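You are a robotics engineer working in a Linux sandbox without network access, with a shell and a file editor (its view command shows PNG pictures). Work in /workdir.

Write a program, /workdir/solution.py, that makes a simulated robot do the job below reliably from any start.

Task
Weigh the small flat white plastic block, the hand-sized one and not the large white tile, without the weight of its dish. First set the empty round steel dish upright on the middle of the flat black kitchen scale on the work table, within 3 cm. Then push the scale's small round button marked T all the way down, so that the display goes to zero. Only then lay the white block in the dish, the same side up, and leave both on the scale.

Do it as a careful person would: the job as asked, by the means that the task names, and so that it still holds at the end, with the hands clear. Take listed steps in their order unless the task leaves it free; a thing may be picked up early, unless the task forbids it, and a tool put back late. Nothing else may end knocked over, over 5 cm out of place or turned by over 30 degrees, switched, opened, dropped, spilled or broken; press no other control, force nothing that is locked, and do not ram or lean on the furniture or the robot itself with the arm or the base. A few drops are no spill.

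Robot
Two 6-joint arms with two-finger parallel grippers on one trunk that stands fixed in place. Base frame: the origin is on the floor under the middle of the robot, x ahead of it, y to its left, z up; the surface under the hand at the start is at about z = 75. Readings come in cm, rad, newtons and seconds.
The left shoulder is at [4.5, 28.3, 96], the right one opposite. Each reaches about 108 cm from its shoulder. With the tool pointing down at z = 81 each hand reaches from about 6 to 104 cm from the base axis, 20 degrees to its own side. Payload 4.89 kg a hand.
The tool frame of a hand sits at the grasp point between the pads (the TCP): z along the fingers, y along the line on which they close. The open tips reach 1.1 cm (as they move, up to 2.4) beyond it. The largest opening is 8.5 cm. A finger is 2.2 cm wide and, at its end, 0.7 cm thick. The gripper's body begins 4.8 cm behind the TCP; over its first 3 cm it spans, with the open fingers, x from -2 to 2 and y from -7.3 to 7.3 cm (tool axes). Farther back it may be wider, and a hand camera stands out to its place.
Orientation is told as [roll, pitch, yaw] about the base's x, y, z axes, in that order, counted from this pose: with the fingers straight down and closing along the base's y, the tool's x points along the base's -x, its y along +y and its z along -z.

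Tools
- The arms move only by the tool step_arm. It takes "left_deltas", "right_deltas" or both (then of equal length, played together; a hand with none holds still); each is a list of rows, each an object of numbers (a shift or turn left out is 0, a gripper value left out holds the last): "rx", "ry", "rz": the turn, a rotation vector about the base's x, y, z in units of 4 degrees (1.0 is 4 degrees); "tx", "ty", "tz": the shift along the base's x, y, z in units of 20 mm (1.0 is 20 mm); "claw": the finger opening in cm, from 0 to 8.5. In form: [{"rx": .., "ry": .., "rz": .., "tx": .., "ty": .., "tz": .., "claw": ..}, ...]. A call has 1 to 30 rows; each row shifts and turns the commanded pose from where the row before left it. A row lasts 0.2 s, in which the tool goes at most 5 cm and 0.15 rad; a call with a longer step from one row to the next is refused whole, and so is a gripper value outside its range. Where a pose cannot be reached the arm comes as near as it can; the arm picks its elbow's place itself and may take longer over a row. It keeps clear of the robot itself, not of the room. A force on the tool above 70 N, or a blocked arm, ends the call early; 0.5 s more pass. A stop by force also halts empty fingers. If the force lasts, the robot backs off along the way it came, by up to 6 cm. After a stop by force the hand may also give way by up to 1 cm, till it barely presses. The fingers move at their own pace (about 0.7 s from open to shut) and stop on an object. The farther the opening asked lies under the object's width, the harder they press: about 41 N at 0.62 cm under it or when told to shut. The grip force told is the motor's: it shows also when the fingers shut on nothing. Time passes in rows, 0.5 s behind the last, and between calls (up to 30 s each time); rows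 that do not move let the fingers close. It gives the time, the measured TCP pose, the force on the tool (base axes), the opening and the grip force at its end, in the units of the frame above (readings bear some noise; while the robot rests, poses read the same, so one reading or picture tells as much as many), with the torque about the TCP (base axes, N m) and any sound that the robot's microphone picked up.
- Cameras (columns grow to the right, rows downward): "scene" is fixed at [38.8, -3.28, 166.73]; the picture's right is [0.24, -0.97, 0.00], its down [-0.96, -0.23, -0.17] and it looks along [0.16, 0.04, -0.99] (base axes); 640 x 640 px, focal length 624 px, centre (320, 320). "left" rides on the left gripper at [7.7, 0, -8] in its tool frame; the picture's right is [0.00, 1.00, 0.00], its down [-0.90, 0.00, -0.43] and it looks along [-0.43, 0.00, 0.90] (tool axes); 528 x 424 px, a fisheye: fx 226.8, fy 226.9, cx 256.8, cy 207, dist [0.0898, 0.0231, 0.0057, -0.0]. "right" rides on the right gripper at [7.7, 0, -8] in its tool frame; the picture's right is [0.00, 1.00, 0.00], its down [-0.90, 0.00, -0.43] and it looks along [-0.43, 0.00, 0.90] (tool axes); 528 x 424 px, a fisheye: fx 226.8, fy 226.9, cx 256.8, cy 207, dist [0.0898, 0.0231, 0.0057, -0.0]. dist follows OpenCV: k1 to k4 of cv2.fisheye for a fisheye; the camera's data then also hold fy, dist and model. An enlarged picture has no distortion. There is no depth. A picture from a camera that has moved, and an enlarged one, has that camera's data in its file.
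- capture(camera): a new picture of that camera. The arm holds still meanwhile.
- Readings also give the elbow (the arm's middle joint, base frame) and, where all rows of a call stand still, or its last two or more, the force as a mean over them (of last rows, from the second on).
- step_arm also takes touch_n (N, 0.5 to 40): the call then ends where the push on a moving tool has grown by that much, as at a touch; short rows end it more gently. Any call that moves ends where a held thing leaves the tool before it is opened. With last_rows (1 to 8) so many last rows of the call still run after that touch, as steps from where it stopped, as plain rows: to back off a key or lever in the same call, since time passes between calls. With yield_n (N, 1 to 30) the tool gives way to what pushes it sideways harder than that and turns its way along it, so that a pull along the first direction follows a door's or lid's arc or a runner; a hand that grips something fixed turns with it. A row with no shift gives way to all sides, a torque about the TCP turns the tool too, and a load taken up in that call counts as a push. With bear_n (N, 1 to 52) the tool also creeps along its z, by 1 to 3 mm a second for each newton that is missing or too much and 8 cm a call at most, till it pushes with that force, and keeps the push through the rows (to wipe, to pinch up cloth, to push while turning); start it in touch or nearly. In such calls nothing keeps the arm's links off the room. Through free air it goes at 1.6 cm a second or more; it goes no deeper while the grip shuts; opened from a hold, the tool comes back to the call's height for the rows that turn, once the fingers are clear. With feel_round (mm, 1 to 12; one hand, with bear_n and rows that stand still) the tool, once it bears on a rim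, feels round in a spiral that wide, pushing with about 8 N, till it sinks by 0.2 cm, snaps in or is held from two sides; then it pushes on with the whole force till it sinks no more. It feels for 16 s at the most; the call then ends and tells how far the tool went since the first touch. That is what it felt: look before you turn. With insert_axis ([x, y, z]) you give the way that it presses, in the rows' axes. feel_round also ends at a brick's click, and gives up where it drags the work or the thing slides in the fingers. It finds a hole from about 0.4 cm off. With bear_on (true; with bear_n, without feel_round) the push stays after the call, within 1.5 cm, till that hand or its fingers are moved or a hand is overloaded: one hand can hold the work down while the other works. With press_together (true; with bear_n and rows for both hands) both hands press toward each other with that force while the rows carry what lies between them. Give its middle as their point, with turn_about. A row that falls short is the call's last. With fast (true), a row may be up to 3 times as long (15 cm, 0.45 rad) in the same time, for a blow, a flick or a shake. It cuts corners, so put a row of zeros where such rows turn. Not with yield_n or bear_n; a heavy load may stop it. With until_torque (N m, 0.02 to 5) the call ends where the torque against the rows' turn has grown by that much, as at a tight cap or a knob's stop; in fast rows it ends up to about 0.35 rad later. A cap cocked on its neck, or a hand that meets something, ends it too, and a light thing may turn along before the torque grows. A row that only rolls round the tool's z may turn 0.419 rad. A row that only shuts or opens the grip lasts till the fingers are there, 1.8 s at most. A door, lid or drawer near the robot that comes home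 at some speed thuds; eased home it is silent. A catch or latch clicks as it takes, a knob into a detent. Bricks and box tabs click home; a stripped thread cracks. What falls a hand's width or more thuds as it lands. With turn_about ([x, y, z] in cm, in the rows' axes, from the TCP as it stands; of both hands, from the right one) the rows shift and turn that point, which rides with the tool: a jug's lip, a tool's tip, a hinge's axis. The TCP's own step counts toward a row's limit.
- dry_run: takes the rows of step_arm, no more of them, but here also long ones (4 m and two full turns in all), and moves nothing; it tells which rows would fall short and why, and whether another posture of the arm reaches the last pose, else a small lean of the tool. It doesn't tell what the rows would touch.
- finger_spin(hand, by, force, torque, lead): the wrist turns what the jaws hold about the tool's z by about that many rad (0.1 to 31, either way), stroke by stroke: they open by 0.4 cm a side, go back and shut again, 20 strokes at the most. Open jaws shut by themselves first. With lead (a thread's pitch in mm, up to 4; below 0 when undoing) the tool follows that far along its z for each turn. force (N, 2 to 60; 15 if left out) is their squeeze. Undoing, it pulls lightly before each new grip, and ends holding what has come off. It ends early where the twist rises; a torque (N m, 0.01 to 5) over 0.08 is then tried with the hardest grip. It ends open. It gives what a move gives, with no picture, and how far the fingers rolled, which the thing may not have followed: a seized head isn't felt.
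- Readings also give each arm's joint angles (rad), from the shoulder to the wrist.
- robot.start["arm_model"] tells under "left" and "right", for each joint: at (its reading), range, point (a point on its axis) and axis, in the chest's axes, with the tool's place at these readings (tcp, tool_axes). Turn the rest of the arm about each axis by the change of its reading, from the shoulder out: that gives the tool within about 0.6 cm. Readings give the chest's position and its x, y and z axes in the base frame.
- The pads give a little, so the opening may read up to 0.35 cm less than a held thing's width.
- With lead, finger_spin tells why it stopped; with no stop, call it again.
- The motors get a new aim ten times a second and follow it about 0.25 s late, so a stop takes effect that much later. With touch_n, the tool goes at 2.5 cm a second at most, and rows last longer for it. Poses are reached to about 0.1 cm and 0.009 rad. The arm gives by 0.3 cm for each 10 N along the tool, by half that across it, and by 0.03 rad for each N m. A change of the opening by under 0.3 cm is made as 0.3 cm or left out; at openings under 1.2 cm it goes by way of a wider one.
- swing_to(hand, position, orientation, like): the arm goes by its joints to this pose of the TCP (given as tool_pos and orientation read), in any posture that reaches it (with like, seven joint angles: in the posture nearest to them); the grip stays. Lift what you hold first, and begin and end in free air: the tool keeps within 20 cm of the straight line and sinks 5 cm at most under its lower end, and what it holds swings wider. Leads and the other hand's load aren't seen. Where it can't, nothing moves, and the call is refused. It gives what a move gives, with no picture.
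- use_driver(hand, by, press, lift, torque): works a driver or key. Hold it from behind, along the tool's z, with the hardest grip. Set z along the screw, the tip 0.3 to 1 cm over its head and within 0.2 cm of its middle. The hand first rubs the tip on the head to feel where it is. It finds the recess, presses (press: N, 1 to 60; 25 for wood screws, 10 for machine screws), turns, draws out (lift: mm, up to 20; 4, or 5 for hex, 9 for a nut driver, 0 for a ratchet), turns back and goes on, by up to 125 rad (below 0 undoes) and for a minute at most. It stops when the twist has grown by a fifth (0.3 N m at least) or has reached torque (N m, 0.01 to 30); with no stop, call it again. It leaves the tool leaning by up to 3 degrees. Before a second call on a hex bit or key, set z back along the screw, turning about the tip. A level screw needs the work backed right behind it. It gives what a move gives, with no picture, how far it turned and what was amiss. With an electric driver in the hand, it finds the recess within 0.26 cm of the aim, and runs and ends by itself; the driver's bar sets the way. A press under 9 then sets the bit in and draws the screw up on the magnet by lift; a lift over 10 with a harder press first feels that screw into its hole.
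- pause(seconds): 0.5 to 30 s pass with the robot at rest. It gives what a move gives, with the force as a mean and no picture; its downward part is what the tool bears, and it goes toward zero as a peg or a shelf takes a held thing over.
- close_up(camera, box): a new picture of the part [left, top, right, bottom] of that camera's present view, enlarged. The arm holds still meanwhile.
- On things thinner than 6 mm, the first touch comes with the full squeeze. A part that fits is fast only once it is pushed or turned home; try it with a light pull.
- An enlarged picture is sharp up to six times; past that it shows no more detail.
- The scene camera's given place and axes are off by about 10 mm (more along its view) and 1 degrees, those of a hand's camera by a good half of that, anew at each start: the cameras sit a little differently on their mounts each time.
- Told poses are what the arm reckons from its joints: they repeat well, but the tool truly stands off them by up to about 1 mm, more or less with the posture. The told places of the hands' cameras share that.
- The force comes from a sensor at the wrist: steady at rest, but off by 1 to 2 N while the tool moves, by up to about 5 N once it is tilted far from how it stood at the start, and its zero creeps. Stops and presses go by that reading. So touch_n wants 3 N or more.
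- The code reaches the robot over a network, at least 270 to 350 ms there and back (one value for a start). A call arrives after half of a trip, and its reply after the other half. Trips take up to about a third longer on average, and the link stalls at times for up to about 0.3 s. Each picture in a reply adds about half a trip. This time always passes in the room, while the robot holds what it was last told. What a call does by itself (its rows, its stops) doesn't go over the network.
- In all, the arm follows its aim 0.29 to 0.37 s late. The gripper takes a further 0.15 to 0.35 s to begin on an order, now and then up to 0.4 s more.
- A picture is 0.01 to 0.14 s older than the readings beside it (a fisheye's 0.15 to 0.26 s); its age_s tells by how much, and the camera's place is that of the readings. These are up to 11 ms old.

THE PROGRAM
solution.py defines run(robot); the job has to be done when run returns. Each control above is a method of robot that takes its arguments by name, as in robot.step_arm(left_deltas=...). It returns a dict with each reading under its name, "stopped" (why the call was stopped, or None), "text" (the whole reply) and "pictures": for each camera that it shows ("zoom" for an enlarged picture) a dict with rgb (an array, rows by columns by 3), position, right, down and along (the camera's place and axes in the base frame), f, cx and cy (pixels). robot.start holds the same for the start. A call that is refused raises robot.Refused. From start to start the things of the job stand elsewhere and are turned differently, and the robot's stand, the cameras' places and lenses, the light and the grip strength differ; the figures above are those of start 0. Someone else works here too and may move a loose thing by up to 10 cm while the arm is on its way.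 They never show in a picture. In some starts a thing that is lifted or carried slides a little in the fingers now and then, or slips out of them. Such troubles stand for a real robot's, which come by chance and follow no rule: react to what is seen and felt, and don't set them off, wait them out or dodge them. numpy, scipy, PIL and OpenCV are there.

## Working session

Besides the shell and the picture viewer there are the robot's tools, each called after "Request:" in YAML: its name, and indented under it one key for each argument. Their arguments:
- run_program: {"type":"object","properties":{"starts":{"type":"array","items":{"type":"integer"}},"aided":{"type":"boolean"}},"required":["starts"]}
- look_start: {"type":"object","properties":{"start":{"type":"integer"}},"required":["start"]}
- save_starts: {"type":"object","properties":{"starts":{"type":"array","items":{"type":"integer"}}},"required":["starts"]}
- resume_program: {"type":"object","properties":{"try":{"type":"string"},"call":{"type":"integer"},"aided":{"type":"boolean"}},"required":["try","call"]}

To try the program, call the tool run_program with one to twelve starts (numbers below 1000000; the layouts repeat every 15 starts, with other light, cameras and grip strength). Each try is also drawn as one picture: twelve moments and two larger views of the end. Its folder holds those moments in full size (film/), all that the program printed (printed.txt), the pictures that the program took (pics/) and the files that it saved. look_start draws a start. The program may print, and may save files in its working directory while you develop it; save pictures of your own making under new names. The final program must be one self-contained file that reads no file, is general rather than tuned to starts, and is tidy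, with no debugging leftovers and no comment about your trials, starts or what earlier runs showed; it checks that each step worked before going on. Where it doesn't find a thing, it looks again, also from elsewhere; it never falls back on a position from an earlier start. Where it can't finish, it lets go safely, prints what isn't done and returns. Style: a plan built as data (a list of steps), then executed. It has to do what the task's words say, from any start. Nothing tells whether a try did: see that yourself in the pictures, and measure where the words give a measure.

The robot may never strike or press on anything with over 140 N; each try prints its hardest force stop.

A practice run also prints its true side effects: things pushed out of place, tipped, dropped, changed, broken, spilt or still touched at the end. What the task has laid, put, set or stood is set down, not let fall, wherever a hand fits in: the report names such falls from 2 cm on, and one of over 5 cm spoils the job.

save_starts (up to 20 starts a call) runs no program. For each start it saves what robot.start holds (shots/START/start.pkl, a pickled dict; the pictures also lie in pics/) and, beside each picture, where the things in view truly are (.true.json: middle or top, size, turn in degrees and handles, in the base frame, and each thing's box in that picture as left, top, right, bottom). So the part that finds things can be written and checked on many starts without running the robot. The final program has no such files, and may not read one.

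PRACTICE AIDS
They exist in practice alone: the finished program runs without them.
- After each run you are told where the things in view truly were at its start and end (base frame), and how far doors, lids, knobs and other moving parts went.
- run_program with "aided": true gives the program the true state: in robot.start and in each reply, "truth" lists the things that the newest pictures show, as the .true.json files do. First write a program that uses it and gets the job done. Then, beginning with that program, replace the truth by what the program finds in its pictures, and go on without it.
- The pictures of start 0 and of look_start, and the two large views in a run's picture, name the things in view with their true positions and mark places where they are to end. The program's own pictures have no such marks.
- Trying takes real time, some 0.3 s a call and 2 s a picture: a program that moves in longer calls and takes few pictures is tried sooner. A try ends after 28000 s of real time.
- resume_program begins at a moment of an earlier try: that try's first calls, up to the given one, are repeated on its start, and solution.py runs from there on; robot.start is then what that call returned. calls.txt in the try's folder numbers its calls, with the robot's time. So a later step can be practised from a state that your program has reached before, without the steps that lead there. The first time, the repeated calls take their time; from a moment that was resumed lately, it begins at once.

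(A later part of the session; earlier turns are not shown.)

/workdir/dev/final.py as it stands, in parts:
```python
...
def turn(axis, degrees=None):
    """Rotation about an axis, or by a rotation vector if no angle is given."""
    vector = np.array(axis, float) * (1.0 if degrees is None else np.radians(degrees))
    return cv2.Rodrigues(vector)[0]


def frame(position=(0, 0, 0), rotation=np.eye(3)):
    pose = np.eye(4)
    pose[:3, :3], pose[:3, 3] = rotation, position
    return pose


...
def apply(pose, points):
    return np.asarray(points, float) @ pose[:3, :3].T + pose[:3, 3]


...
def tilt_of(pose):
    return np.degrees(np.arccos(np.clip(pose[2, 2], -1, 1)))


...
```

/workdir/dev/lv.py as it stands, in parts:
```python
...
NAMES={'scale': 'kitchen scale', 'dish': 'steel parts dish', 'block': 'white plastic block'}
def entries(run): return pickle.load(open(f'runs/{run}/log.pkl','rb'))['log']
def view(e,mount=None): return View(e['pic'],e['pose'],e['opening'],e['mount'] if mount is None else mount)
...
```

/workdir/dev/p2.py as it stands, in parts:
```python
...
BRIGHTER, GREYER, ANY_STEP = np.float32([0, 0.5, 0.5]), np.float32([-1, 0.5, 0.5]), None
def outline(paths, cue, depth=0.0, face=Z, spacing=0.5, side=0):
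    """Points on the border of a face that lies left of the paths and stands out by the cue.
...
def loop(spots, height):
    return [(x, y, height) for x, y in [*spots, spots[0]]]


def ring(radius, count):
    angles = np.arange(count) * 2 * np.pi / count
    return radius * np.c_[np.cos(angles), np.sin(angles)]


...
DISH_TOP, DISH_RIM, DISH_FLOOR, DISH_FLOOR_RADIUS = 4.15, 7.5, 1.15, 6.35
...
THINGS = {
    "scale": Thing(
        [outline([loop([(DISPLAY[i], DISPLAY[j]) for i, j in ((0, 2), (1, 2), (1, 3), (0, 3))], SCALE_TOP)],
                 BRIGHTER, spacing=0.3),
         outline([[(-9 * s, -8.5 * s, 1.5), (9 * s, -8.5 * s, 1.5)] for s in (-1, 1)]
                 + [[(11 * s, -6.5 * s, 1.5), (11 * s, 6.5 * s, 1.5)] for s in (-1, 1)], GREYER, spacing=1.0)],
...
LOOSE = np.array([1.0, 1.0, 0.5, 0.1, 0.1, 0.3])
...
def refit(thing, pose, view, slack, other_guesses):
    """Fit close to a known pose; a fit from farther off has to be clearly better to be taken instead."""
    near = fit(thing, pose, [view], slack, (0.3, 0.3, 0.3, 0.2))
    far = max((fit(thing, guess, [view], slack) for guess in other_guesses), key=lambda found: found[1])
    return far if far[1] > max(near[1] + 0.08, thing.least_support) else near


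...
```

View /workdir/dev/v.png

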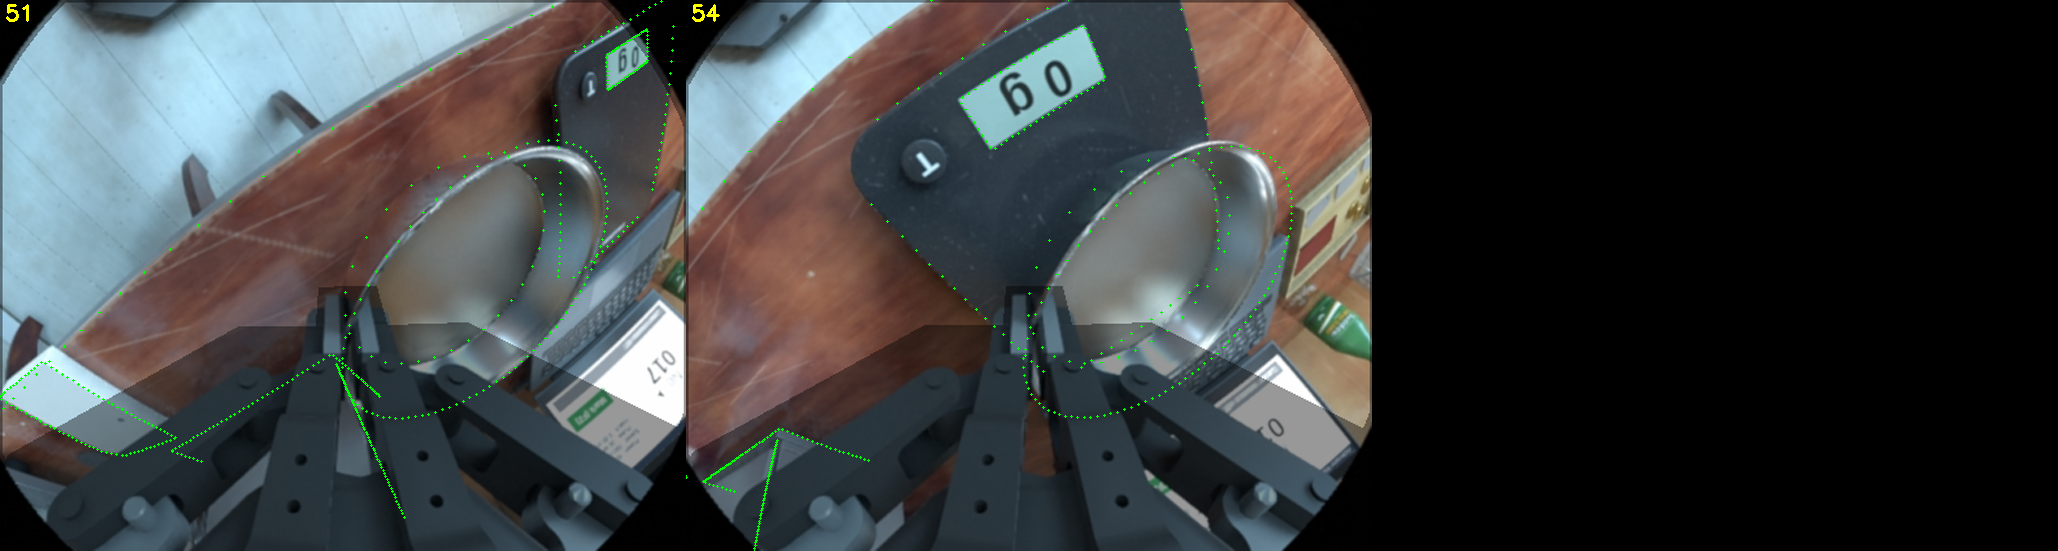

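```bash
cd /workdir && cat > dev/t19.py <<'EOF'
import glob,sys
from multiprocessing import Pool
exec(open('dev/lv.py').read().split("if __name__")[0])
TH0=THINGS['dish']
TH1=TH0._replace(outlines=[TH0.outlines[0],TH0.outlines[1]._replace(side=-1)])
TH2=TH0._replace(outlines=[TH0.outlines[0],outline([loop(ring(DISH_FLOOR_RADIUS, 40), DISH_FLOOR)], ANY_STEP, spacing=1.0,side=-1)])
S2=np.array([.6,.6,.6,.05,.05,.3])
def G0(e): return [e['pose']@frame((a,0,0),turn(Y,s))@e['load'][1] for a,s in product((0,-1.2,1.2),(0,-12,12,-24,24))]
def G1(e): return [e['pose']@frame((a,0,d),turn(Y,s))@e['load'][1] for a,d,s in product((0,-1.0,1.0),(0,0.7,1.4),(0,-12,12))]
VARS=[(TH0,G0,LOOSE),(TH1,G0,LOOSE),(TH0,G1,LOOSE),(TH1,G1,LOOSE),(TH2,G1,LOOSE),(TH1,G1,S2),(TH2,G1,S2)]
def one(d):
    try: L=entries(d[5:])
    except Exception: return []
    out=[]
    for e in L[:60]:
        if e['load'] and e['load'][0]=='dish':
            v=view(e); t=e['truth'][NAMES['dish']]; row=[]
            pred=e['pose']@e['load'][1]
            for th,G,sl in VARS:
                p,s=refit(th,pred,v,sl,G(e)); row.append((*(apply(p,(0,0,2.1))-t['centre']),tilt_of(p)-t['tilt'],s))
            out.append((d[5:],e['n'],(t['centre']-apply(pred,(0,0,2.1)))@e['pose'][:3,:3],t['tilt'],np.array(row)))
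    return out
if __name__=='__main__':
    R=sum(Pool(2).map(one,sorted(sum((glob.glob(f'runs/{r}_start*') for r in sys.argv[1:]),[]))),[])
    for d,n,sl,tl,row in R:
        if np.linalg.norm(sl)>.7 or tl>3 or np.abs(row[:,3]).max()>4 or np.abs(row[:,:3]).max()>.7: print(d,n,'slid(tool)',sl,'tilt',tl,'err',np.linalg.norm(row[:,:3],axis=1),'dtilt',row[:,3].round(),'sup',row[:,4])
    A=np.array([r[4] for r in R]); E=np.linalg.norm(A[:,:,:3],axis=2)
    print(len(R),'mean',E.mean(0),'max',E.max(0),'tilt',np.abs(A[:,:,3]).mean(0),np.abs(A[:,:,3]).max(0),'sup',A[:,:,4].mean(0),A[:,:,4].min(0))
EOF
OMP_NUM_THREADS=1 OPENBLAS_NUM_THREADS=1 timeout 570 python3 dev/t19.py 009 011 012 013 014
```

```text
011_start38 36 slid(tool) [ 0.53 -0.1   0.5 ] tilt 5 err [0.24 0.23 0.24 1.31 0.26 0.45 0.3 ] dtilt [-0. -0. -1.  1. -0. -1. -0.] sup [0.8  0.81 0.8  0.84 0.81 0.82 0.81]
011_start39 26 slid(tool) [0.66 0.23 1.21] tilt 3 err [0.25 0.3  0.19 0.18 0.16 0.21 0.3 ] dtilt [ 1.  1.  0.  0. -0.  0. -1.] sup [0.87 0.88 0.87 0.89 0.89 0.89 0.88]
012_start46 27 slid(tool) [ 0.26 -0.12  0.59] tilt 6 err [0.38 0.66 0.22 0.17 0.18 0.14 0.13] dtilt [-0.  0. -1. -1. -1. -1. -1.] sup [0.81 0.76 0.82 0.83 0.82 0.82 0.81]
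012_start54 26 slid(tool) [0.47 0.19 0.17] tilt 4 err [0.15 0.36 0.16 0.59 0.51 0.71 0.44] dtilt [-0. -1. -0. -2. -1. -1. -0.] sup [0.86 0.89 0.86 0.88 0.88 0.89 0.87]
013_start62 29 slid(tool) [-0.01  0.22  0.46] tilt 1 err [0.74 0.41 2.16 0.43 0.23 0.26 0.69] dtilt [0. 1. 5. 1. 1. 1. 0.] sup [0.73 0.86 0.82 0.87 0.87 0.87 0.81]
014_start72 54 slid(tool) [-0.14  0.02  0.59] tilt 3 err [1.21 1.45 0.37 0.59 0.52 0.35 0.5 ] dtilt [13. 11. -1. -2. -1. -0. -1.] sup [0.69 0.64 0.8  0.83 0.8  0.82 0.8 ]
014_start76 26 slid(tool) [ 0.19 -0.24  0.34] tilt 5 err [0.21 0.24 0.29 0.38 0.38 0.49 0.37] dtilt [-1. -1. -1. -1. -1. -2. -2.] sup [0.85 0.89 0.85 0.89 0.88 0.89 0.88]
014_start77 69 slid(tool) [ 0.06  0.1  -0.42] tilt 5 err [0.27 1.03 0.27 1.03 1.09 0.88 0.94] dtilt [-0. -2. -0. -2. -2. -2. -2.] sup [0.74 0.7  0.74 0.7  0.69 0.69 0.69]
89 mean [0.25 0.32 0.26 0.34 0.31 0.31 0.29] max [1.21 1.45 2.16 1.31 1.09 0.89 0.94] tilt [0.56 0.61 0.5  0.56 0.53 0.54 0.54] [12.93 11.22  5.28  2.53  2.53  2.57  2.65] sup [0.8  0.81 0.81 0.82 0.8  0.82 0.8 ] [0.69 0.64 0.71 0.7  0.69 0.69 0.69]
```

```bash
cd /workdir && ls dev && wc -l dev/p*.py && cat dev/p0.py dev/p1.py
```

```text
base.py
build.sh
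cam.py
data.py
drop.py
ed.py
final.py
fs.py
fuzz.py
h0.png
h1.png
hooks.py
kin.py
lv.py
m0.png
m1.png
m2.png
mock.py
mont.py
mont2.py
mounts.pkl
p0.py
p1.py
p2.py
p3.py
p4.py
show.py
sl.py
summ.py
t1.py
t10.py
t11.py
t12.py
t13.py
t14.py
t15.py
t16.py
t17.py
t18.py
t19.py
t2.py
t3.py
t4.py
t5.py
t6.py
t7.py
t8.py
t9.py
v.png
x1.py
   93 dev/p0.py
  125 dev/p1.py
  222 dev/p2.py
  188 dev/p3.py
  549 dev/p4.py
 1177 total
"""Weigh the white block: dish onto the scale, tare, block into the dish.

Lengths are in cm and poses are 4 x 4 matrices in the robot's base frame.
"""
from collections import Counter, namedtuple
from functools import lru_cache
from itertools import combinations, product

import cv2
import numpy as np
from scipy.optimize import least_squares
from scipy.spatial.transform import Rotation

TABLE = 75.0
WORK_AREA = (42.0, 92.0, -48.0, 44.0)
X, Y, Z = np.eye(3)


class Setback(Exception):
    """Something went otherwise than planned; the hand lets go and the robot looks again."""


# ---------------------------------------------------------------- geometry

def turn(axis, degrees=None):
    """Rotation about an axis, or by a rotation vector if no angle is given."""
    vector = np.array(axis, float) * (1.0 if degrees is None else np.radians(degrees))
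    return cv2.Rodrigues(vector)[0]


def frame(position=(0, 0, 0), rotation=np.eye(3)):
    pose = np.eye(4)
    pose[:3, :3], pose[:3, 3] = rotation, position
    return pose


def flat(x, y, z, yaw=0.0):
    return frame((x, y, z), turn(Z, yaw))


def tool(position, yaw=0.0, lean=0.0):
    """Hand pose with the fingers down; a positive lean tips it towards its camera."""
    return frame(position, turn(Z, yaw) @ turn(Y, -lean) @ np.diag([-1.0, 1.0, -1.0]))


def shifted(pose, offset):
    return frame(pose[:3, 3] + offset, pose[:3, :3])


def backed(pose, distance):
    """Hand pose drawn back along the fingers."""
    return shifted(pose, -distance * pose[:3, 2])


def inverse(pose):
    return np.linalg.inv(pose)


def apply(pose, points):
    return np.asarray(points, float) @ pose[:3, :3].T + pose[:3, 3]


def difference(start, end):
    """Shift and rotation vector that lead from one pose to another."""
    spin = Rotation.from_matrix(end[:3, :3] @ start[:3, :3].T).as_rotvec()
    return end[:3, 3] - start[:3, 3], spin


def nudged(pose, shift, spin):
    return frame(pose[:3, 3] + shift, turn(spin) @ pose[:3, :3])


def yaw_of(pose):
    return np.degrees(np.arctan2(pose[1, 0], pose[0, 0]))


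def tilt_of(pose):
    return np.degrees(np.arccos(np.clip(pose[2, 2], -1, 1)))


def apart(a, b):
    """Level distance between two poses."""
    return np.linalg.norm(a[:2, 3] - b[:2, 3])


def tip_reach(opening):
    """How far the finger tips stand beyond the TCP; they swing on 5.7 cm links."""
    return np.sqrt(5.7 ** 2 - (opening / 2 - 0.62) ** 2) - 3.3


def corners(low, high):
    return np.array(list(product(*zip(low, high))), float)


# ---------------------------------------------------------------- pictures

class View:
    """A picture from a hand camera, with the hand's own fingers masked out."""

    def __init__(self, picture, hand_pose, opening, mount=np.zeros(6)):
        self.hand_pose, self.opening = hand_pose, opening
        self.focal = np.array([picture["f"], picture.get("fy", picture["f"])])
        self.middle = np.array([picture["cx"], picture["cy"]])
        self.dist = picture.get("dist") if picture.get("model") == "fisheye" else None
        axes = np.array([picture[key] for key in ("right", "down", "along")], float).T
        self.told = frame(picture["position"], Rotation.from_matrix(axes).as_matrix())
        self.pose = self.mounted(mount)
        self.rgb = cv2.GaussianBlur(picture["rgb"].astype(np.float32), None, 0.6)
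        self.valid = self.unmasked()

    def mounted(self, mount):
        return self.told @ frame(mount[:3], turn(mount[3:]))

    def local(self, points):
        return (np.asarray(points, float) - self.pose[:3, 3]) @ self.pose[:3, :3]

    def project(self, points):
        local = self.local(points)
        radius = np.hypot(local[..., 0], local[..., 1]) + 1e-9
        angle = np.arctan2(radius, local[..., 2])
        if self.dist is None:
            bent = np.tan(np.minimum(angle, 1.5))
        else:
            bent = angle * np.polyval([*self.dist[::-1], 1.0], angle ** 2)
        return local[..., :2] * (bent / radius)[..., None] * self.focal + self.middle

    def unmasked(self):
        height, width = self.rgb.shape[:2]
        valid = np.zeros((height, width), np.uint8)
        if self.dist is None:
            valid[2:-2, 2:-2] = 1
        else:
            lit = cv2.blur(self.rgb.max(axis=2), (5, 5))[:height // 3] > 12
            rows, columns = np.nonzero(lit)
            reach = np.percentile(np.hypot(columns - self.middle[0], rows - self.middle[1]), 99.5)
            cv2.circle(valid, tuple(int(v) for v in self.middle), int(reach) - 4, 1, -1)
            valid[:2] = valid[-2:] = valid[:, :2] = valid[:, -2:] = 0
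        half, tip = self.opening / 2, tip_reach(self.opening)
        parts = [corners((-2, -2.5, -9), (2, 2.5, -6.5))]
        for side in (-1, 1):
            parts += [corners((-1.3, side * (half - 0.15), tip - 4), (1.3, side * (half + 1), tip + 0.25)),
                      np.r_[corners((-2, side * (half - 0.4), tip - 4), (2, side * (half + 3.3), tip - 3.4)),
                            corners((-2, side * 0.3, -8), (2, side * 7.5, -6))]]
        for part in parts:
            cv2.fillConvexPoly(valid, self.hull(apply(self.hand_pose, part)), 0)
        return valid

    def hull(self, points):
        return cv2.convexHull(self.project(points).astype(np.int32))

    def hide(self, points):
        """Mask out what stands in the way within these points."""
        cv2.fillConvexPoly(self.valid, self.hull(points), 0)

    def colours(self, pixels):
        """Colours at a 2-D array of pixels, and which of them show the room."""
        pixels = pixels.astype(np.float32)
        return (cv2.remap(self.rgb, pixels, None, cv2.INTER_LINEAR),
                cv2.remap(self.valid, pixels, None, cv2.INTER_NEAREST) > 0)

    def sample(self, points):
        return self.colours(self.project(points))


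def level_grid(area, height, cell):
    """Points of a level plane; rows run along x and columns along y."""
    x, y = np.meshgrid(np.arange(area[0], area[1], cell), np.arange(area[2], area[3], cell), indexing="ij")
    return np.stack([x, y, np.full_like(x, height)], axis=-1)


def calibrate(views):
    """Error of a hand camera's mount from marks seen in several pictures, and how many marks bear it out."""
    cell = 0.1
    grid = level_grid(WORK_AREA, TABLE + 0.6, cell)
    sift, marks = cv2.SIFT_create(2000, contrastThreshold=0.01), []
    for view in views:
        rgb, seen = view.sample(grid)
        grey = np.sqrt(np.clip(rgb.mean(axis=2), 0, 255) * 255).astype(np.uint8)
        keys, looks = sift.detectAndCompute(grey, cv2.erode(seen.astype(np.uint8), np.ones((13, 13))))
        keep = [i for i, key in enumerate(keys) if key.size < 12]
        spots = np.array([keys[i].pt[::-1] for i in keep]).reshape(-1, 2) - 0.25
        marks.append((grid[0, 0] + np.pad(spots * cell, ((0, 0), (0, 1))), looks[keep] if keep else None))
    pairs = []
    for a, b in combinations(range(len(views)), 2):
        (spots_a, looks_a), (spots_b, looks_b) = marks[a], marks[b]
        if min(len(spots_a), len(spots_b)) < 2:
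            continue
        near = np.linalg.norm(spots_a[:, None] - spots_b, axis=2) < 5
        found = [(best[0].queryIdx, best[0].trainIdx)
                 for best in cv2.BFMatcher().knnMatch(looks_a, looks_b, 2, mask=near.astype(np.uint8))
                 if len(best) == 2 and best[0].distance < min(0.7 * best[1].distance, 230)]
        if found:
            i, j = np.array(found).T
            rays = views[a].local(spots_a[i]), views[b].local(spots_b[j])
            pairs.append((a, b, *(ray / np.linalg.norm(ray, axis=1, keepdims=True) for ray in rays)))
    if not pairs:
        return np.zeros(6), 0

    def misses(mount):
        """Pixels by which the two rays to each mark miss each other, and miss meeting on the table."""
        poses, found = [view.mounted(mount) for view in views], []
        for a, b, rays_a, rays_b in pairs:
            rays_a, rays_b = rays_a @ poses[a][:3, :3].T, rays_b @ poses[b][:3, :3].T
            base = poses[b][:3, 3] - poses[a][:3, 3]
            size = np.hypot(*(np.linalg.norm(np.cross(base, rays), axis=1) for rays in (rays_a, rays_b)))
            range_a, range_b = (TABLE - poses[a][2, 3]) / rays_a[:, 2], (TABLE - poses[b][2, 3]) / rays_b[:, 2]
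            gap = base + range_b[:, None] * rays_b - range_a[:, None] * rays_a
            found.append([np.cross(rays_a, rays_b) @ base / size,
                          gap @ base / np.linalg.norm(base) / np.hypot(range_a, range_b)])
        return np.hstack(found) * views[0].focal[0]

    mount, expected = np.zeros(6), np.repeat([0.6, 0.012], 3)
    for spread in (4.0, 1.5, 0.6):
        mount = least_squares(lambda m: np.r_[misses(m).ravel(), m / expected], mount,
                              loss="cauchy", f_scale=spread, x_scale=expected).x
    agree = np.abs(misses(mount)[0]) < 1.2
    return mount, agree.sum() if agree.mean() > 0.4 else 0
```

```bash
cd /workdir && cat dev/p2.py dev/p3.py
```

```text
# ---------------------------------------------------------------- finding things

Outline = namedtuple("Outline", "points tangents normals depth cue side")
Thing = namedtuple("Thing", "outlines yaws levels least_support")
BRIGHTER, GREYER, ANY_STEP = np.float32([0, 0.5, 0.5]), np.float32([-1, 0.5, 0.5]), None


def outline(paths, cue, depth=0.0, face=Z, spacing=0.5, side=0):
    """Points on the border of a face that lies left of the paths and stands out by the cue.

    With a side, the border shows only from outside the face (1) or only from inside it (-1).
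    """
    points, tangents = [], []
    for path in paths:
        for a, b in zip(np.array(path[:-1], float), np.array(path[1:], float)):
            length = np.linalg.norm(b - a)
            count = max(1, round(length / spacing))
            points += [a + (b - a) * (i + 0.5) / count for i in range(count)]
            tangents += [(b - a) / length] * count
    return Outline(np.array(points), np.array(tangents), np.cross(tangents, face), -depth * face, cue, side)


def loop(spots, height):
    return [(x, y, height) for x, y in [*spots, spots[0]]]


def ring(radius, count):
    angles = np.arange(count) * 2 * np.pi / count
    return radius * np.c_[np.cos(angles), np.sin(angles)]


# Each thing has its origin in the middle of its underside.
SCALE_TOP, PAN, BUTTON = 1.8, (1.5, 0.0, 1.8), (-8.6, -5.5, 2.1)
DISPLAY = (-9.78, -7.32, -3.0, 3.0)
DISH_TOP, DISH_RIM, DISH_FLOOR, DISH_FLOOR_RADIUS = 4.15, 7.5, 1.15, 6.35
BLOCK_TOP, BLOCK_WIDTH = 1.4, 6.2
BLOCK_CORNERS = [(-2.85, -5.8), (3.0, -5.55), (3.15, 3.45), (2.25, 4.95), (-3.1, 5.6)]
TABLE_EDGE = -13.4

THINGS = {
    "scale": Thing(
        [outline([loop([(DISPLAY[i], DISPLAY[j]) for i, j in ((0, 2), (1, 2), (1, 3), (0, 3))], SCALE_TOP)],
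                 BRIGHTER, spacing=0.3),
         outline([[(-9 * s, -8.5 * s, 1.5), (9 * s, -8.5 * s, 1.5)] for s in (-1, 1)]
                 + [[(11 * s, -6.5 * s, 1.5), (11 * s, 6.5 * s, 1.5)] for s in (-1, 1)], GREYER, spacing=1.0)],
        yaws=range(0, 360, 4), levels=[0.0], least_support=0.62),
    "dish": Thing(
        [outline([loop(ring(DISH_RIM, 90), DISH_TOP)], ANY_STEP),
         outline([loop(ring(DISH_FLOOR_RADIUS, 30), DISH_FLOOR)], ANY_STEP, spacing=2.0)],
        yaws=[0], levels=[0.0, 0.9, 1.8], least_support=0.6),
    "block": Thing(
        [outline([loop(BLOCK_CORNERS, BLOCK_TOP)], BRIGHTER, BLOCK_TOP, spacing=0.4)],
        yaws=range(0, 360, 6), levels=[0.0, 1.5, 3.0, 4.8], least_support=0.75),
    "locker": Thing(
        [outline([[(10, 9.05, 0), (0, 9.05, 0), (0, -9.05, 0), (4, -9.05, 0)]], GREYER, side=1),
         outline([[(TABLE_EDGE, -20, 0), (TABLE_EDGE, 40, 0)]], GREYER, spacing=2.0),
         outline([[(0, 9.05, 12), (0, 9.05, 1)]], GREYER, face=-X, spacing=0.18, side=-1)],
        yaws=range(-12, 13, 2), levels=[0.0], least_support=0.5),
}

# How far a fit may take a thing from its guess: shifts in cm, then turns in rad.
RESTING = np.array([1.5, 1.5, 0.005, 0.001, 0.001, 0.3])
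LOOSE = np.array([1.0, 1.0, 0.5, 0.1, 0.1, 0.3])


def edge_field(views, edge, base, area, cell):
    """Outward direction of the edges that the views show at the height of an outline."""
    total, count = 0j, 0.0
    top = base + edge.points[0, 2]
    for view in views:
        for height, away in ((top, 1), (top + edge.depth[2], -1)) if edge.depth.any() else ((top, 0),):
            grid = level_grid(area, height, cell)
            rgb, seen = view.sample(grid)
            seen = cv2.erode(seen.astype(np.uint8), np.ones((5, 5))) > 0
            if edge.cue is ANY_STEP:
                rgb = cv2.GaussianBlur(np.sqrt(255 * rgb), None, 0.8)
                along_x, along_y = np.gradient(rgb, axis=(0, 1))
                slope = (along_x + 1j * along_y)
                field = (slope ** 2).mean(axis=2) / ((np.abs(slope) ** 2).mean(axis=2) + 4.0 ** 2)
            else:
                along_x, along_y = np.gradient(cv2.GaussianBlur(rgb @ edge.cue, None, 1.0))
                slope = -(along_x + 1j * along_y)
                field = slope / np.hypot(np.abs(slope), 8.0 if edge.cue is BRIGHTER else 4.0)
                sight = grid[..., :2] - view.pose[:2, 3]
                field *= away * (field.real * sight[..., 0] + field.imag * sight[..., 1]) >= 0
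            total = total + field * seen
            count = count + seen * (0.5 if away else 1.0)
    return (total / np.maximum(count, 1.0)).astype(np.complex64)


def guesses(thing, views, base, area, count=4, cell=0.25):
    """The likeliest level poses of a thing that rests at a height within an area."""
    border = int(max(np.abs(edge.points).max() for edge in thing.outlines) * 1.3 / cell) + 1
    wide = np.array(area) + min(border * cell, 14.0) * np.array([-1, 1, -1, 1])
    level = [edge for edge in thing.outlines if np.ptp(edge.points[:, 2]) < 1e-6]
    fields = [np.pad(edge_field(views, edge, base, wide, cell), border) for edge in level]
    grid = level_grid(area, base, cell)
    rows, columns = grid.shape[:2]
    origin = border + round((area[0] - wide[0]) / cell)
    best, best_yaw = np.full((rows, columns), -np.inf), np.zeros((rows, columns))
    for yaw in thing.yaws:
        score, rotation = np.zeros((rows, columns), np.float32), turn(Z, yaw)
        for edge, field in zip(level, fields):
            cells = origin + np.round(edge.points @ rotation.T / cell).astype(int)
            normals = (edge.normals @ rotation.T) @ np.array([1, -1j, 0])
            for (i, j, _), normal in zip(cells, np.complex64(normals ** (2 if edge.cue is ANY_STEP else 1))):
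                score += (field[i:i + rows, j:j + columns] * normal).real
        best_yaw[score > best] = yaw
        best = np.maximum(best, score)
    found = []
    for _ in range(count):
        i, j = np.unravel_index(best.argmax(), best.shape)
        found.append((flat(*grid[i, j], best_yaw[i, j]), best[i, j] / sum(len(edge.points) for edge in level)))
        best[np.linalg.norm(grid - grid[i, j], axis=2) < 2.0] = -np.inf
    return found


def trace(edge, pose, view, reach):
    """Look across an outline for its edge; a row for each point: Jacobian, miss, weight, match, whether seen."""
    points, rotation = apply(pose, edge.points), pose[:3, :3]
    normals = edge.normals @ rotation.T
    outside = ((view.pose[:3, 3] - points) * normals).sum(axis=1)
    points += np.outer(outside > 0, rotation @ edge.depth)
    pixels = view.project(points)
    slope = np.stack([view.project(points + 0.01 * axis) - pixels for axis in (X, Y, Z)], axis=2) * 100
    along = np.einsum("nij,nj->ni", slope, edge.tangents @ rotation.T)
    along /= np.linalg.norm(along, axis=1, keepdims=True)
    across = along[:, ::-1] * [1, -1]
    gain = np.einsum("ni,nij->nj", across, slope)
    outward = np.sign((gain * normals).sum(axis=1))[:, None]
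    across, gain = across * outward, gain * outward
    size = np.linalg.norm(gain, axis=1)
    share = np.linspace(-1, 1, 41)
    offsets = np.outer(np.maximum(reach * size, 3.0), share)
    line = pixels[:, None] + offsets[..., None] * across[:, None]

    def step(direction):
        (inner, seen), (outer, also) = (view.colours(line + side * direction[:, None]) for side in (-1.2, 1.2))
        change = np.linalg.norm(inner - outer, axis=2) / 1.7 if edge.cue is ANY_STEP else (inner - outer) @ edge.cue
        return change, (seen & also).all(axis=1) & (edge.side * outside >= 0)

    (contrast, seen), lengthwise = step(across), np.abs(step(along)[0])
    noise = np.hypot(0.7, 0.06 * size)
    sharp = (np.maximum(contrast, 0) ** 2 - lengthwise ** 2) / (contrast ** 2 + lengthwise ** 2 + 8.0 ** 2)
    match = np.where(np.abs(offsets) < 1.3 * noise[:, None], sharp, 0).max(axis=1)
    contrast = contrast - 0.5 * lengthwise
    peak = (contrast * (1 - 0.6 * share ** 2)).argmax(axis=1)
    index = np.arange(len(points))
    for _ in range(6):
        peak = np.clip(peak, 1, len(share) - 2)
        peak += np.stack([contrast[index, peak + i] for i in (-1, 0, 1)]).argmax(axis=0) - 1
    weight = np.clip(sharp[index, peak], 0, 1) * (np.abs(share[peak]) < 0.99)
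    jacobian = np.c_[gain, np.cross(points - pose[:3, 3], gain)] / noise[:, None]
    return np.c_[jacobian, offsets[index, peak] / noise, weight, match * seen, seen]


def trace_all(thing, pose, views, reach):
    """Jacobian, miss, weight and match of all points in view; a side in shadow may show only its upper edge."""
    traces = []
    for view, edge in product(views, thing.outlines):
        rows = trace(edge, pose, view, reach)
        if edge.depth.any() and reach < 0.4:
            upper = trace(edge._replace(depth=np.zeros(3)), pose, view, reach)
            upper[:, 8] *= 0.8
            rows = np.where(upper[:, 8:9] > rows[:, 8:9], upper, rows)
        traces.append(rows[rows[:, 9] > 0])
    rows = np.concatenate(traces)
    return (rows[:, :6], *rows[:, 6:9].T)


def fit(thing, guess, views, slack, reaches=(1.1, 0.8, 0.5, 0.3, 0.3), least_seen=0.55):
    """Pose at which a thing's outlines lie on the edges in the views, and the share of them that do."""
    pose = guess
    for reach in reaches:
        jacobian, miss, weight, _ = trace_all(thing, pose, views, reach)
        moved, change = np.concatenate(difference(guess, pose)), np.zeros(6)
        for spread in (8.0, 4.0, 2.0, 1.5, 1.5):
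            weighted = jacobian.T * weight / (1 + ((miss - jacobian @ change) / spread) ** 2) / 4
            change = np.linalg.solve(weighted @ jacobian + np.diag(slack ** -2.0), weighted @ miss - moved / slack ** 2)
        pose = nudged(pose, change[:3], change[3:])
    match = trace_all(thing, pose, views, 0.2)[3]
    return pose, match.sum() / max(len(match), least_seen * sum(len(edge.points) for edge in thing.outlines))


def refit(thing, pose, view, slack, other_guesses):
    """Fit close to a known pose; a fit from farther off has to be clearly better to be taken instead."""
    near = fit(thing, pose, [view], slack, (0.3, 0.3, 0.3, 0.2))
    far = max((fit(thing, guess, [view], slack) for guess in other_guesses), key=lambda found: found[1])
    return far if far[1] > max(near[1] + 0.08, thing.least_support) else near


def find(thing, views, area, supports):
    """Pose of a thing within an area, set level on a support where it rests on one; or None."""
    slack = LOOSE if len(thing.levels) > 1 else RESTING
    ranked = sorted((guess for level in thing.levels for guess in guesses(thing, views, TABLE + level, area)),
                    key=lambda guess: -guess[1])
    pose, support = max((fit(thing, guess, views, slack) for guess, _ in ranked[:5]), key=lambda found: found[1])
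    for height in supports:
        if abs(pose[2, 3] - height) < 0.6 and tilt_of(pose) < 15:
            level, level_support = fit(thing, flat(*pose[:2, 3], height, yaw_of(pose)), views, RESTING,
                                       (0.6, 0.3, 0.3))
            if level_support > support - 0.08:
                pose, support = level, level_support
    return pose if support >= thing.least_support else None


def shows_zero(view, scale):
    """Whether the display is in view and holds a single ring-shaped digit before its unit."""
    cell = 0.04
    grid = level_grid(np.array(DISPLAY) + [0.25, -0.25, 0.3, -0.3], SCALE_TOP, cell)
    rgb, seen = view.sample(apply(scale, grid))
    depth = cv2.morphologyEx(rgb.mean(axis=2), cv2.MORPH_BLACKHAT, np.ones((25, 25)))
    darkest = np.percentile(depth, 98)
    ink = depth > 0.45 * darkest
    columns = np.flatnonzero(ink.sum(axis=0) > 6)
    if not seen.all() or darkest < 15 or not len(columns) or not 2.5 < np.ptp(columns) * cell < 3.7:
        return False
    digit = ink[:, max(columns[-1] - round(1.15 / cell), 0):columns[-1] + 1]
    count, _, boxes, _ = cv2.connectedComponentsWithStats(np.pad(~digit, 1, constant_values=True).astype(np.uint8))
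    return bool((boxes[2:count, cv2.CC_STAT_HEIGHT] * cell > 0.7).any())


# ---------------------------------------------------------------- the arm

def rows_between(start, goal, stride, eased):
    """Rows for step_arm that go straight from one pose to another, at most a stride each."""
    shift, spin = difference(start, goal)
    count = max(np.linalg.norm(shift), 22 * np.linalg.norm(spin)) / stride
    share = np.linspace(0, 1, int(count * (1.5 if eased else 1.0)) + 2)
    if eased:
        share = share * share * (3 - 2 * share)
    whole = np.r_[shift / 2, np.degrees(spin) / 4]
    return [dict(zip(("tx", "ty", "tz", "rx", "ry", "rz"), (whole * part).tolist())) for part in np.diff(share)]


def beads(start, end, count, radius):
    """A row of spheres, each as x, y, z and radius."""
    return np.c_[np.linspace(start, end, count), np.full(count, radius)]


@lru_cache(maxsize=None)
def finger_spheres(opening):
    """Spheres that fill the fingers and their links, in the tool's axes."""
    half, tip, parts = opening / 2, tip_reach(opening), []
    for side, x in product((-1, 1), (-1, 0, 1)):
        pad, outer = (0.75 * x, side * (half + 0.35)), (x, side * (5.4 + 0.2 * half), -7.5)
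        parts += [beads((*pad, tip - 0.4), (*pad, tip - 3.7), 5, 0.4),
                  beads((x, side * (half + 0.8), tip - 4.7), (x, side * 1.3, -7.5), 3, 1.0),
                  beads((x, side * (half + 2.05), tip - 4.7), outer, 4, 1.0),
                  beads(outer, (x, side * 3, -9.5), 3, 1.1),
                  beads((-4.4, side * 1.6, -10 + x), (-4.4, 0, -10 + x), 2, 1.3)]
    return np.concatenate(parts)


class Arm:
    """One arm: its readings, its kinematics and its moves."""

    def __init__(self, robot, side, readings):
        self.robot, self.side, self.readings = robot, side, readings
        model = robot.start["arm_model"][side]
        chest = frame(robot.start["chest position"], np.transpose(robot.start["chest axes"]))
        self.used = [i for i, axis in enumerate(model["axis"]) if any(axis)]
        self.zero, self.limits, points, axes = (np.array(model[key], float)[self.used]
                                                for key in ("at", "range", "point", "axis"))
        self.points = apply(chest, points)
        self.axes = axes @ chest[:3, :3].T / np.linalg.norm(axes, axis=1, keepdims=True)
        self.home = chest @ frame(model["tcp"], Rotation.from_matrix(np.transpose(model["tool_axes"])).as_matrix())

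    def reading(self, name):
        return self.readings[f"{self.side}_{name}"]

    @property
    def pose(self):
        rotation = Rotation.from_euler("xyz", self.reading("orientation")).as_matrix()
        return frame(self.reading("tool_pos"), rotation @ np.diag([-1.0, 1.0, -1.0]))

    @property
    def opening(self):
        return float(np.clip(self.reading("gripper_width"), 0, 8.5))

    def links(self, joints):
        """Hand pose, joint places and joint axes at these joint angles."""
        rotation, shift, points, axes = np.eye(3), np.zeros(3), [], []
        for point, axis, angle in zip(self.points, self.axes, joints - self.zero):
            points.append(rotation @ point + shift)
            axes.append(rotation @ axis)
            rotation = rotation @ turn(axis * angle)
            shift = points[-1] - rotation @ point
        return frame(shift, rotation) @ self.home, np.array(points), np.array(axes)

    def spheres(self, pose):
        """Spheres that fill forearm, wrist, hand and camera at a hand pose; None if it is out of easy reach."""
        joints = np.array(self.reading("joint angles"))[self.used]
        for _ in range(25):
            reached, points, axes = self.links(joints)
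            shift, spin = difference(reached, pose)
            miss = np.r_[shift, 30 * spin]
            if np.linalg.norm(miss) < 0.1:
                break
            jacobian = np.c_[np.cross(axes, reached[:3, 3] - points), 30 * axes]
            change = np.linalg.solve(jacobian @ jacobian.T + np.eye(6), jacobian @ miss)
            joints = np.clip(joints + change / max(1.0, 2 * np.abs(change).max()), *(self.limits + [0.08, -0.08]).T)
        else:
            return None
        if joints[2] < 0.35 or not 0.4 < joints[4] < 2.75:
            return None
        elbow, first, second = points[2:5]
        outward = (first - second) / np.linalg.norm(first - second)
        return np.r_[beads(elbow, first, 9, 4.5), beads(first + 3 * outward, second, 5, 4.2),
                     beads(second, apply(pose, (0, 0, -24)), 4, 4.2),
                     beads(*apply(pose, [(0, 0, -11.5), (0, 0, -27)]), 7, 3.9),
                     beads(*apply(pose, [(9, 0, -9.6), (4, 0, -11)]), 3, 2.2)]

    def play(self, rows, **options):
        """Run rows in as many calls as they need; tells why they were stopped, if they were."""
        for first in range(0, len(rows), 30):
            try:
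                reply = self.robot.step_arm(**{f"{self.side}_deltas": rows[first:first + 30]}, **options)
            except self.robot.Refused as refusal:
                raise Setback(f"a move was refused: {refusal}")
            self.readings.update(reply)
            if reply["stopped"]:
                return reply["stopped"]
        return None

    def move(self, goal, stride=3.0):
        """Go straight to a pose and make sure of being there."""
        for attempt in range(3):
            shift, spin = difference(self.pose, goal)
            miss = max(np.linalg.norm(shift), 12 * np.linalg.norm(spin))
            if miss < 0.2 or (attempt == 2 and miss < 0.6):
                return
            stopped = attempt < 2 and self.play(rows_between(self.pose, goal, stride, eased=True))
            if stopped:
                raise Setback(f"the arm was stopped: {stopped}")
        raise Setback("the arm fell short of its goal")

    def feel(self, goal, force, stride=0.3):
        """Go slowly towards a pose; tells whether something was met on the way."""
        return bool(self.play(rows_between(self.pose, goal, stride, eased=False), touch_n=force))

    def bear(self, force, shift=(0, 0, 0), spin=(0, 0, 0)):
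        """Push along the fingers with a force, while the hand stands or slides."""
        rows = rows_between(self.pose, nudged(self.pose, shift, spin), 0.7, eased=False)
        stopped = self.play([{"tx": 0.0}] * 6 + rows + [{"tx": 0.0}] * 2, bear_n=force)
        if stopped:
            raise Setback(f"the push was stopped: {stopped}")

    def grip(self, opening):
        self.play([{"claw": float(opening)}] + [{"tx": 0.0}] * 3)


# ---------------------------------------------------------------- room to move

# Boxes, each as its low and its high corner in the frame of the thing that it is fixed to.
BOXES = {
    "table": [((TABLE_EDGE - 0.4, -60, -6), (60, 90, 0))],
    "locker": [
        ((-0.6, -9.2, 0), (15, 9.1, 13)),          # locker
        ((-1.3, -9.2, 12.8), (15, 9.1, 16.2)),     # its roof
        ((-3.3, -3, 5), (0, -1.6, 13.2)),          # its handle
        ((-2.5, -19.7, 15.8), (2.5, 21.2, 21)),    # lip of the laptop tray
        ((1, -23, 17.8), (6, 23.2, 26)),           # its clamps
        ((5, -19.7, 19), (22, 21.2, 35)),          # its bed
        ((-12.2, -55, 0), (30, -20.8, 3.6)),       # fixture with the tile
        ((-12, -50, 28), (25, -25.5, 55)),         # laser head
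        ((7, -21, 0), (30, -9, 5)),                # leads
        ((14.8, 25, 0), (38, 59, 2)),              # laptop
        ((34, 25, 0), (46, 59, 25)),               # its screen
        ((8, 57, 0), (35, 85, 3)),                 # tray of tags
    ],
    "scale": [((-11, -8.5, 0), (11, 8.5, SCALE_TOP))],
    "block": [((-3.1, -5.8, 0), (3.1, 5.6, BLOCK_TOP))],
}
DISH_SECTION = np.array([(0, DISH_FLOOR), (DISH_FLOOR_RADIUS, DISH_FLOOR), (6.2, 0), (7.0, 3.7), (DISH_RIM, DISH_TOP)])

# Points that stand for a thing while it is moved.
SKINS = {
    "dish": np.array([(x, y, z) for radius, z in ((6.3, 0), (DISH_RIM, DISH_TOP)) for x, y in ring(radius, 24)]),
    "block": np.array([(x, y, z) for z in (0, BLOCK_TOP)
                       for x, y in [*BLOCK_CORNERS, *THINGS["block"].outlines[0].points[::4, :2]]]),
}


def distances(name, pose, points):
    """Distance from each point to a thing; below zero inside a box."""
    local = apply(inverse(pose), points)
    if name == "dish":
        section = np.c_[np.hypot(local[:, 0], local[:, 1]), local[:, 2]][:, None] - DISH_SECTION[:-1]
        runs = np.diff(DISH_SECTION, axis=0)
        share = np.clip((section * runs).sum(axis=2) / (runs ** 2).sum(axis=1), 0, 1)
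        return np.linalg.norm(section - share[..., None] * runs, axis=2).min(axis=1) - 0.1
    low, high = np.array(BOXES[name], float).transpose(1, 0, 2)
    beyond = np.maximum(low - local[:, None], local[:, None] - high)
    return (np.linalg.norm(np.maximum(beyond, 0), axis=2) + np.minimum(beyond.max(axis=2), 0)).min(axis=1)


def span(start, end):
    """Length of the way between two poses; a turn counts as the way of a point 12 cm off its axis."""
    shift, spin = difference(start, end)
    return np.linalg.norm(shift) + 12 * np.linalg.norm(spin)


def poses_along(start, end, spacing=1.5):
    """Poses on the straight way from one pose to another, without the first."""
    shift, spin = difference(start, end)
    shares = np.linspace(0, 1, int(span(start, end) / spacing) + 2)[1:]
    return [nudged(start, share * shift, share * spin) for share in shares]
```

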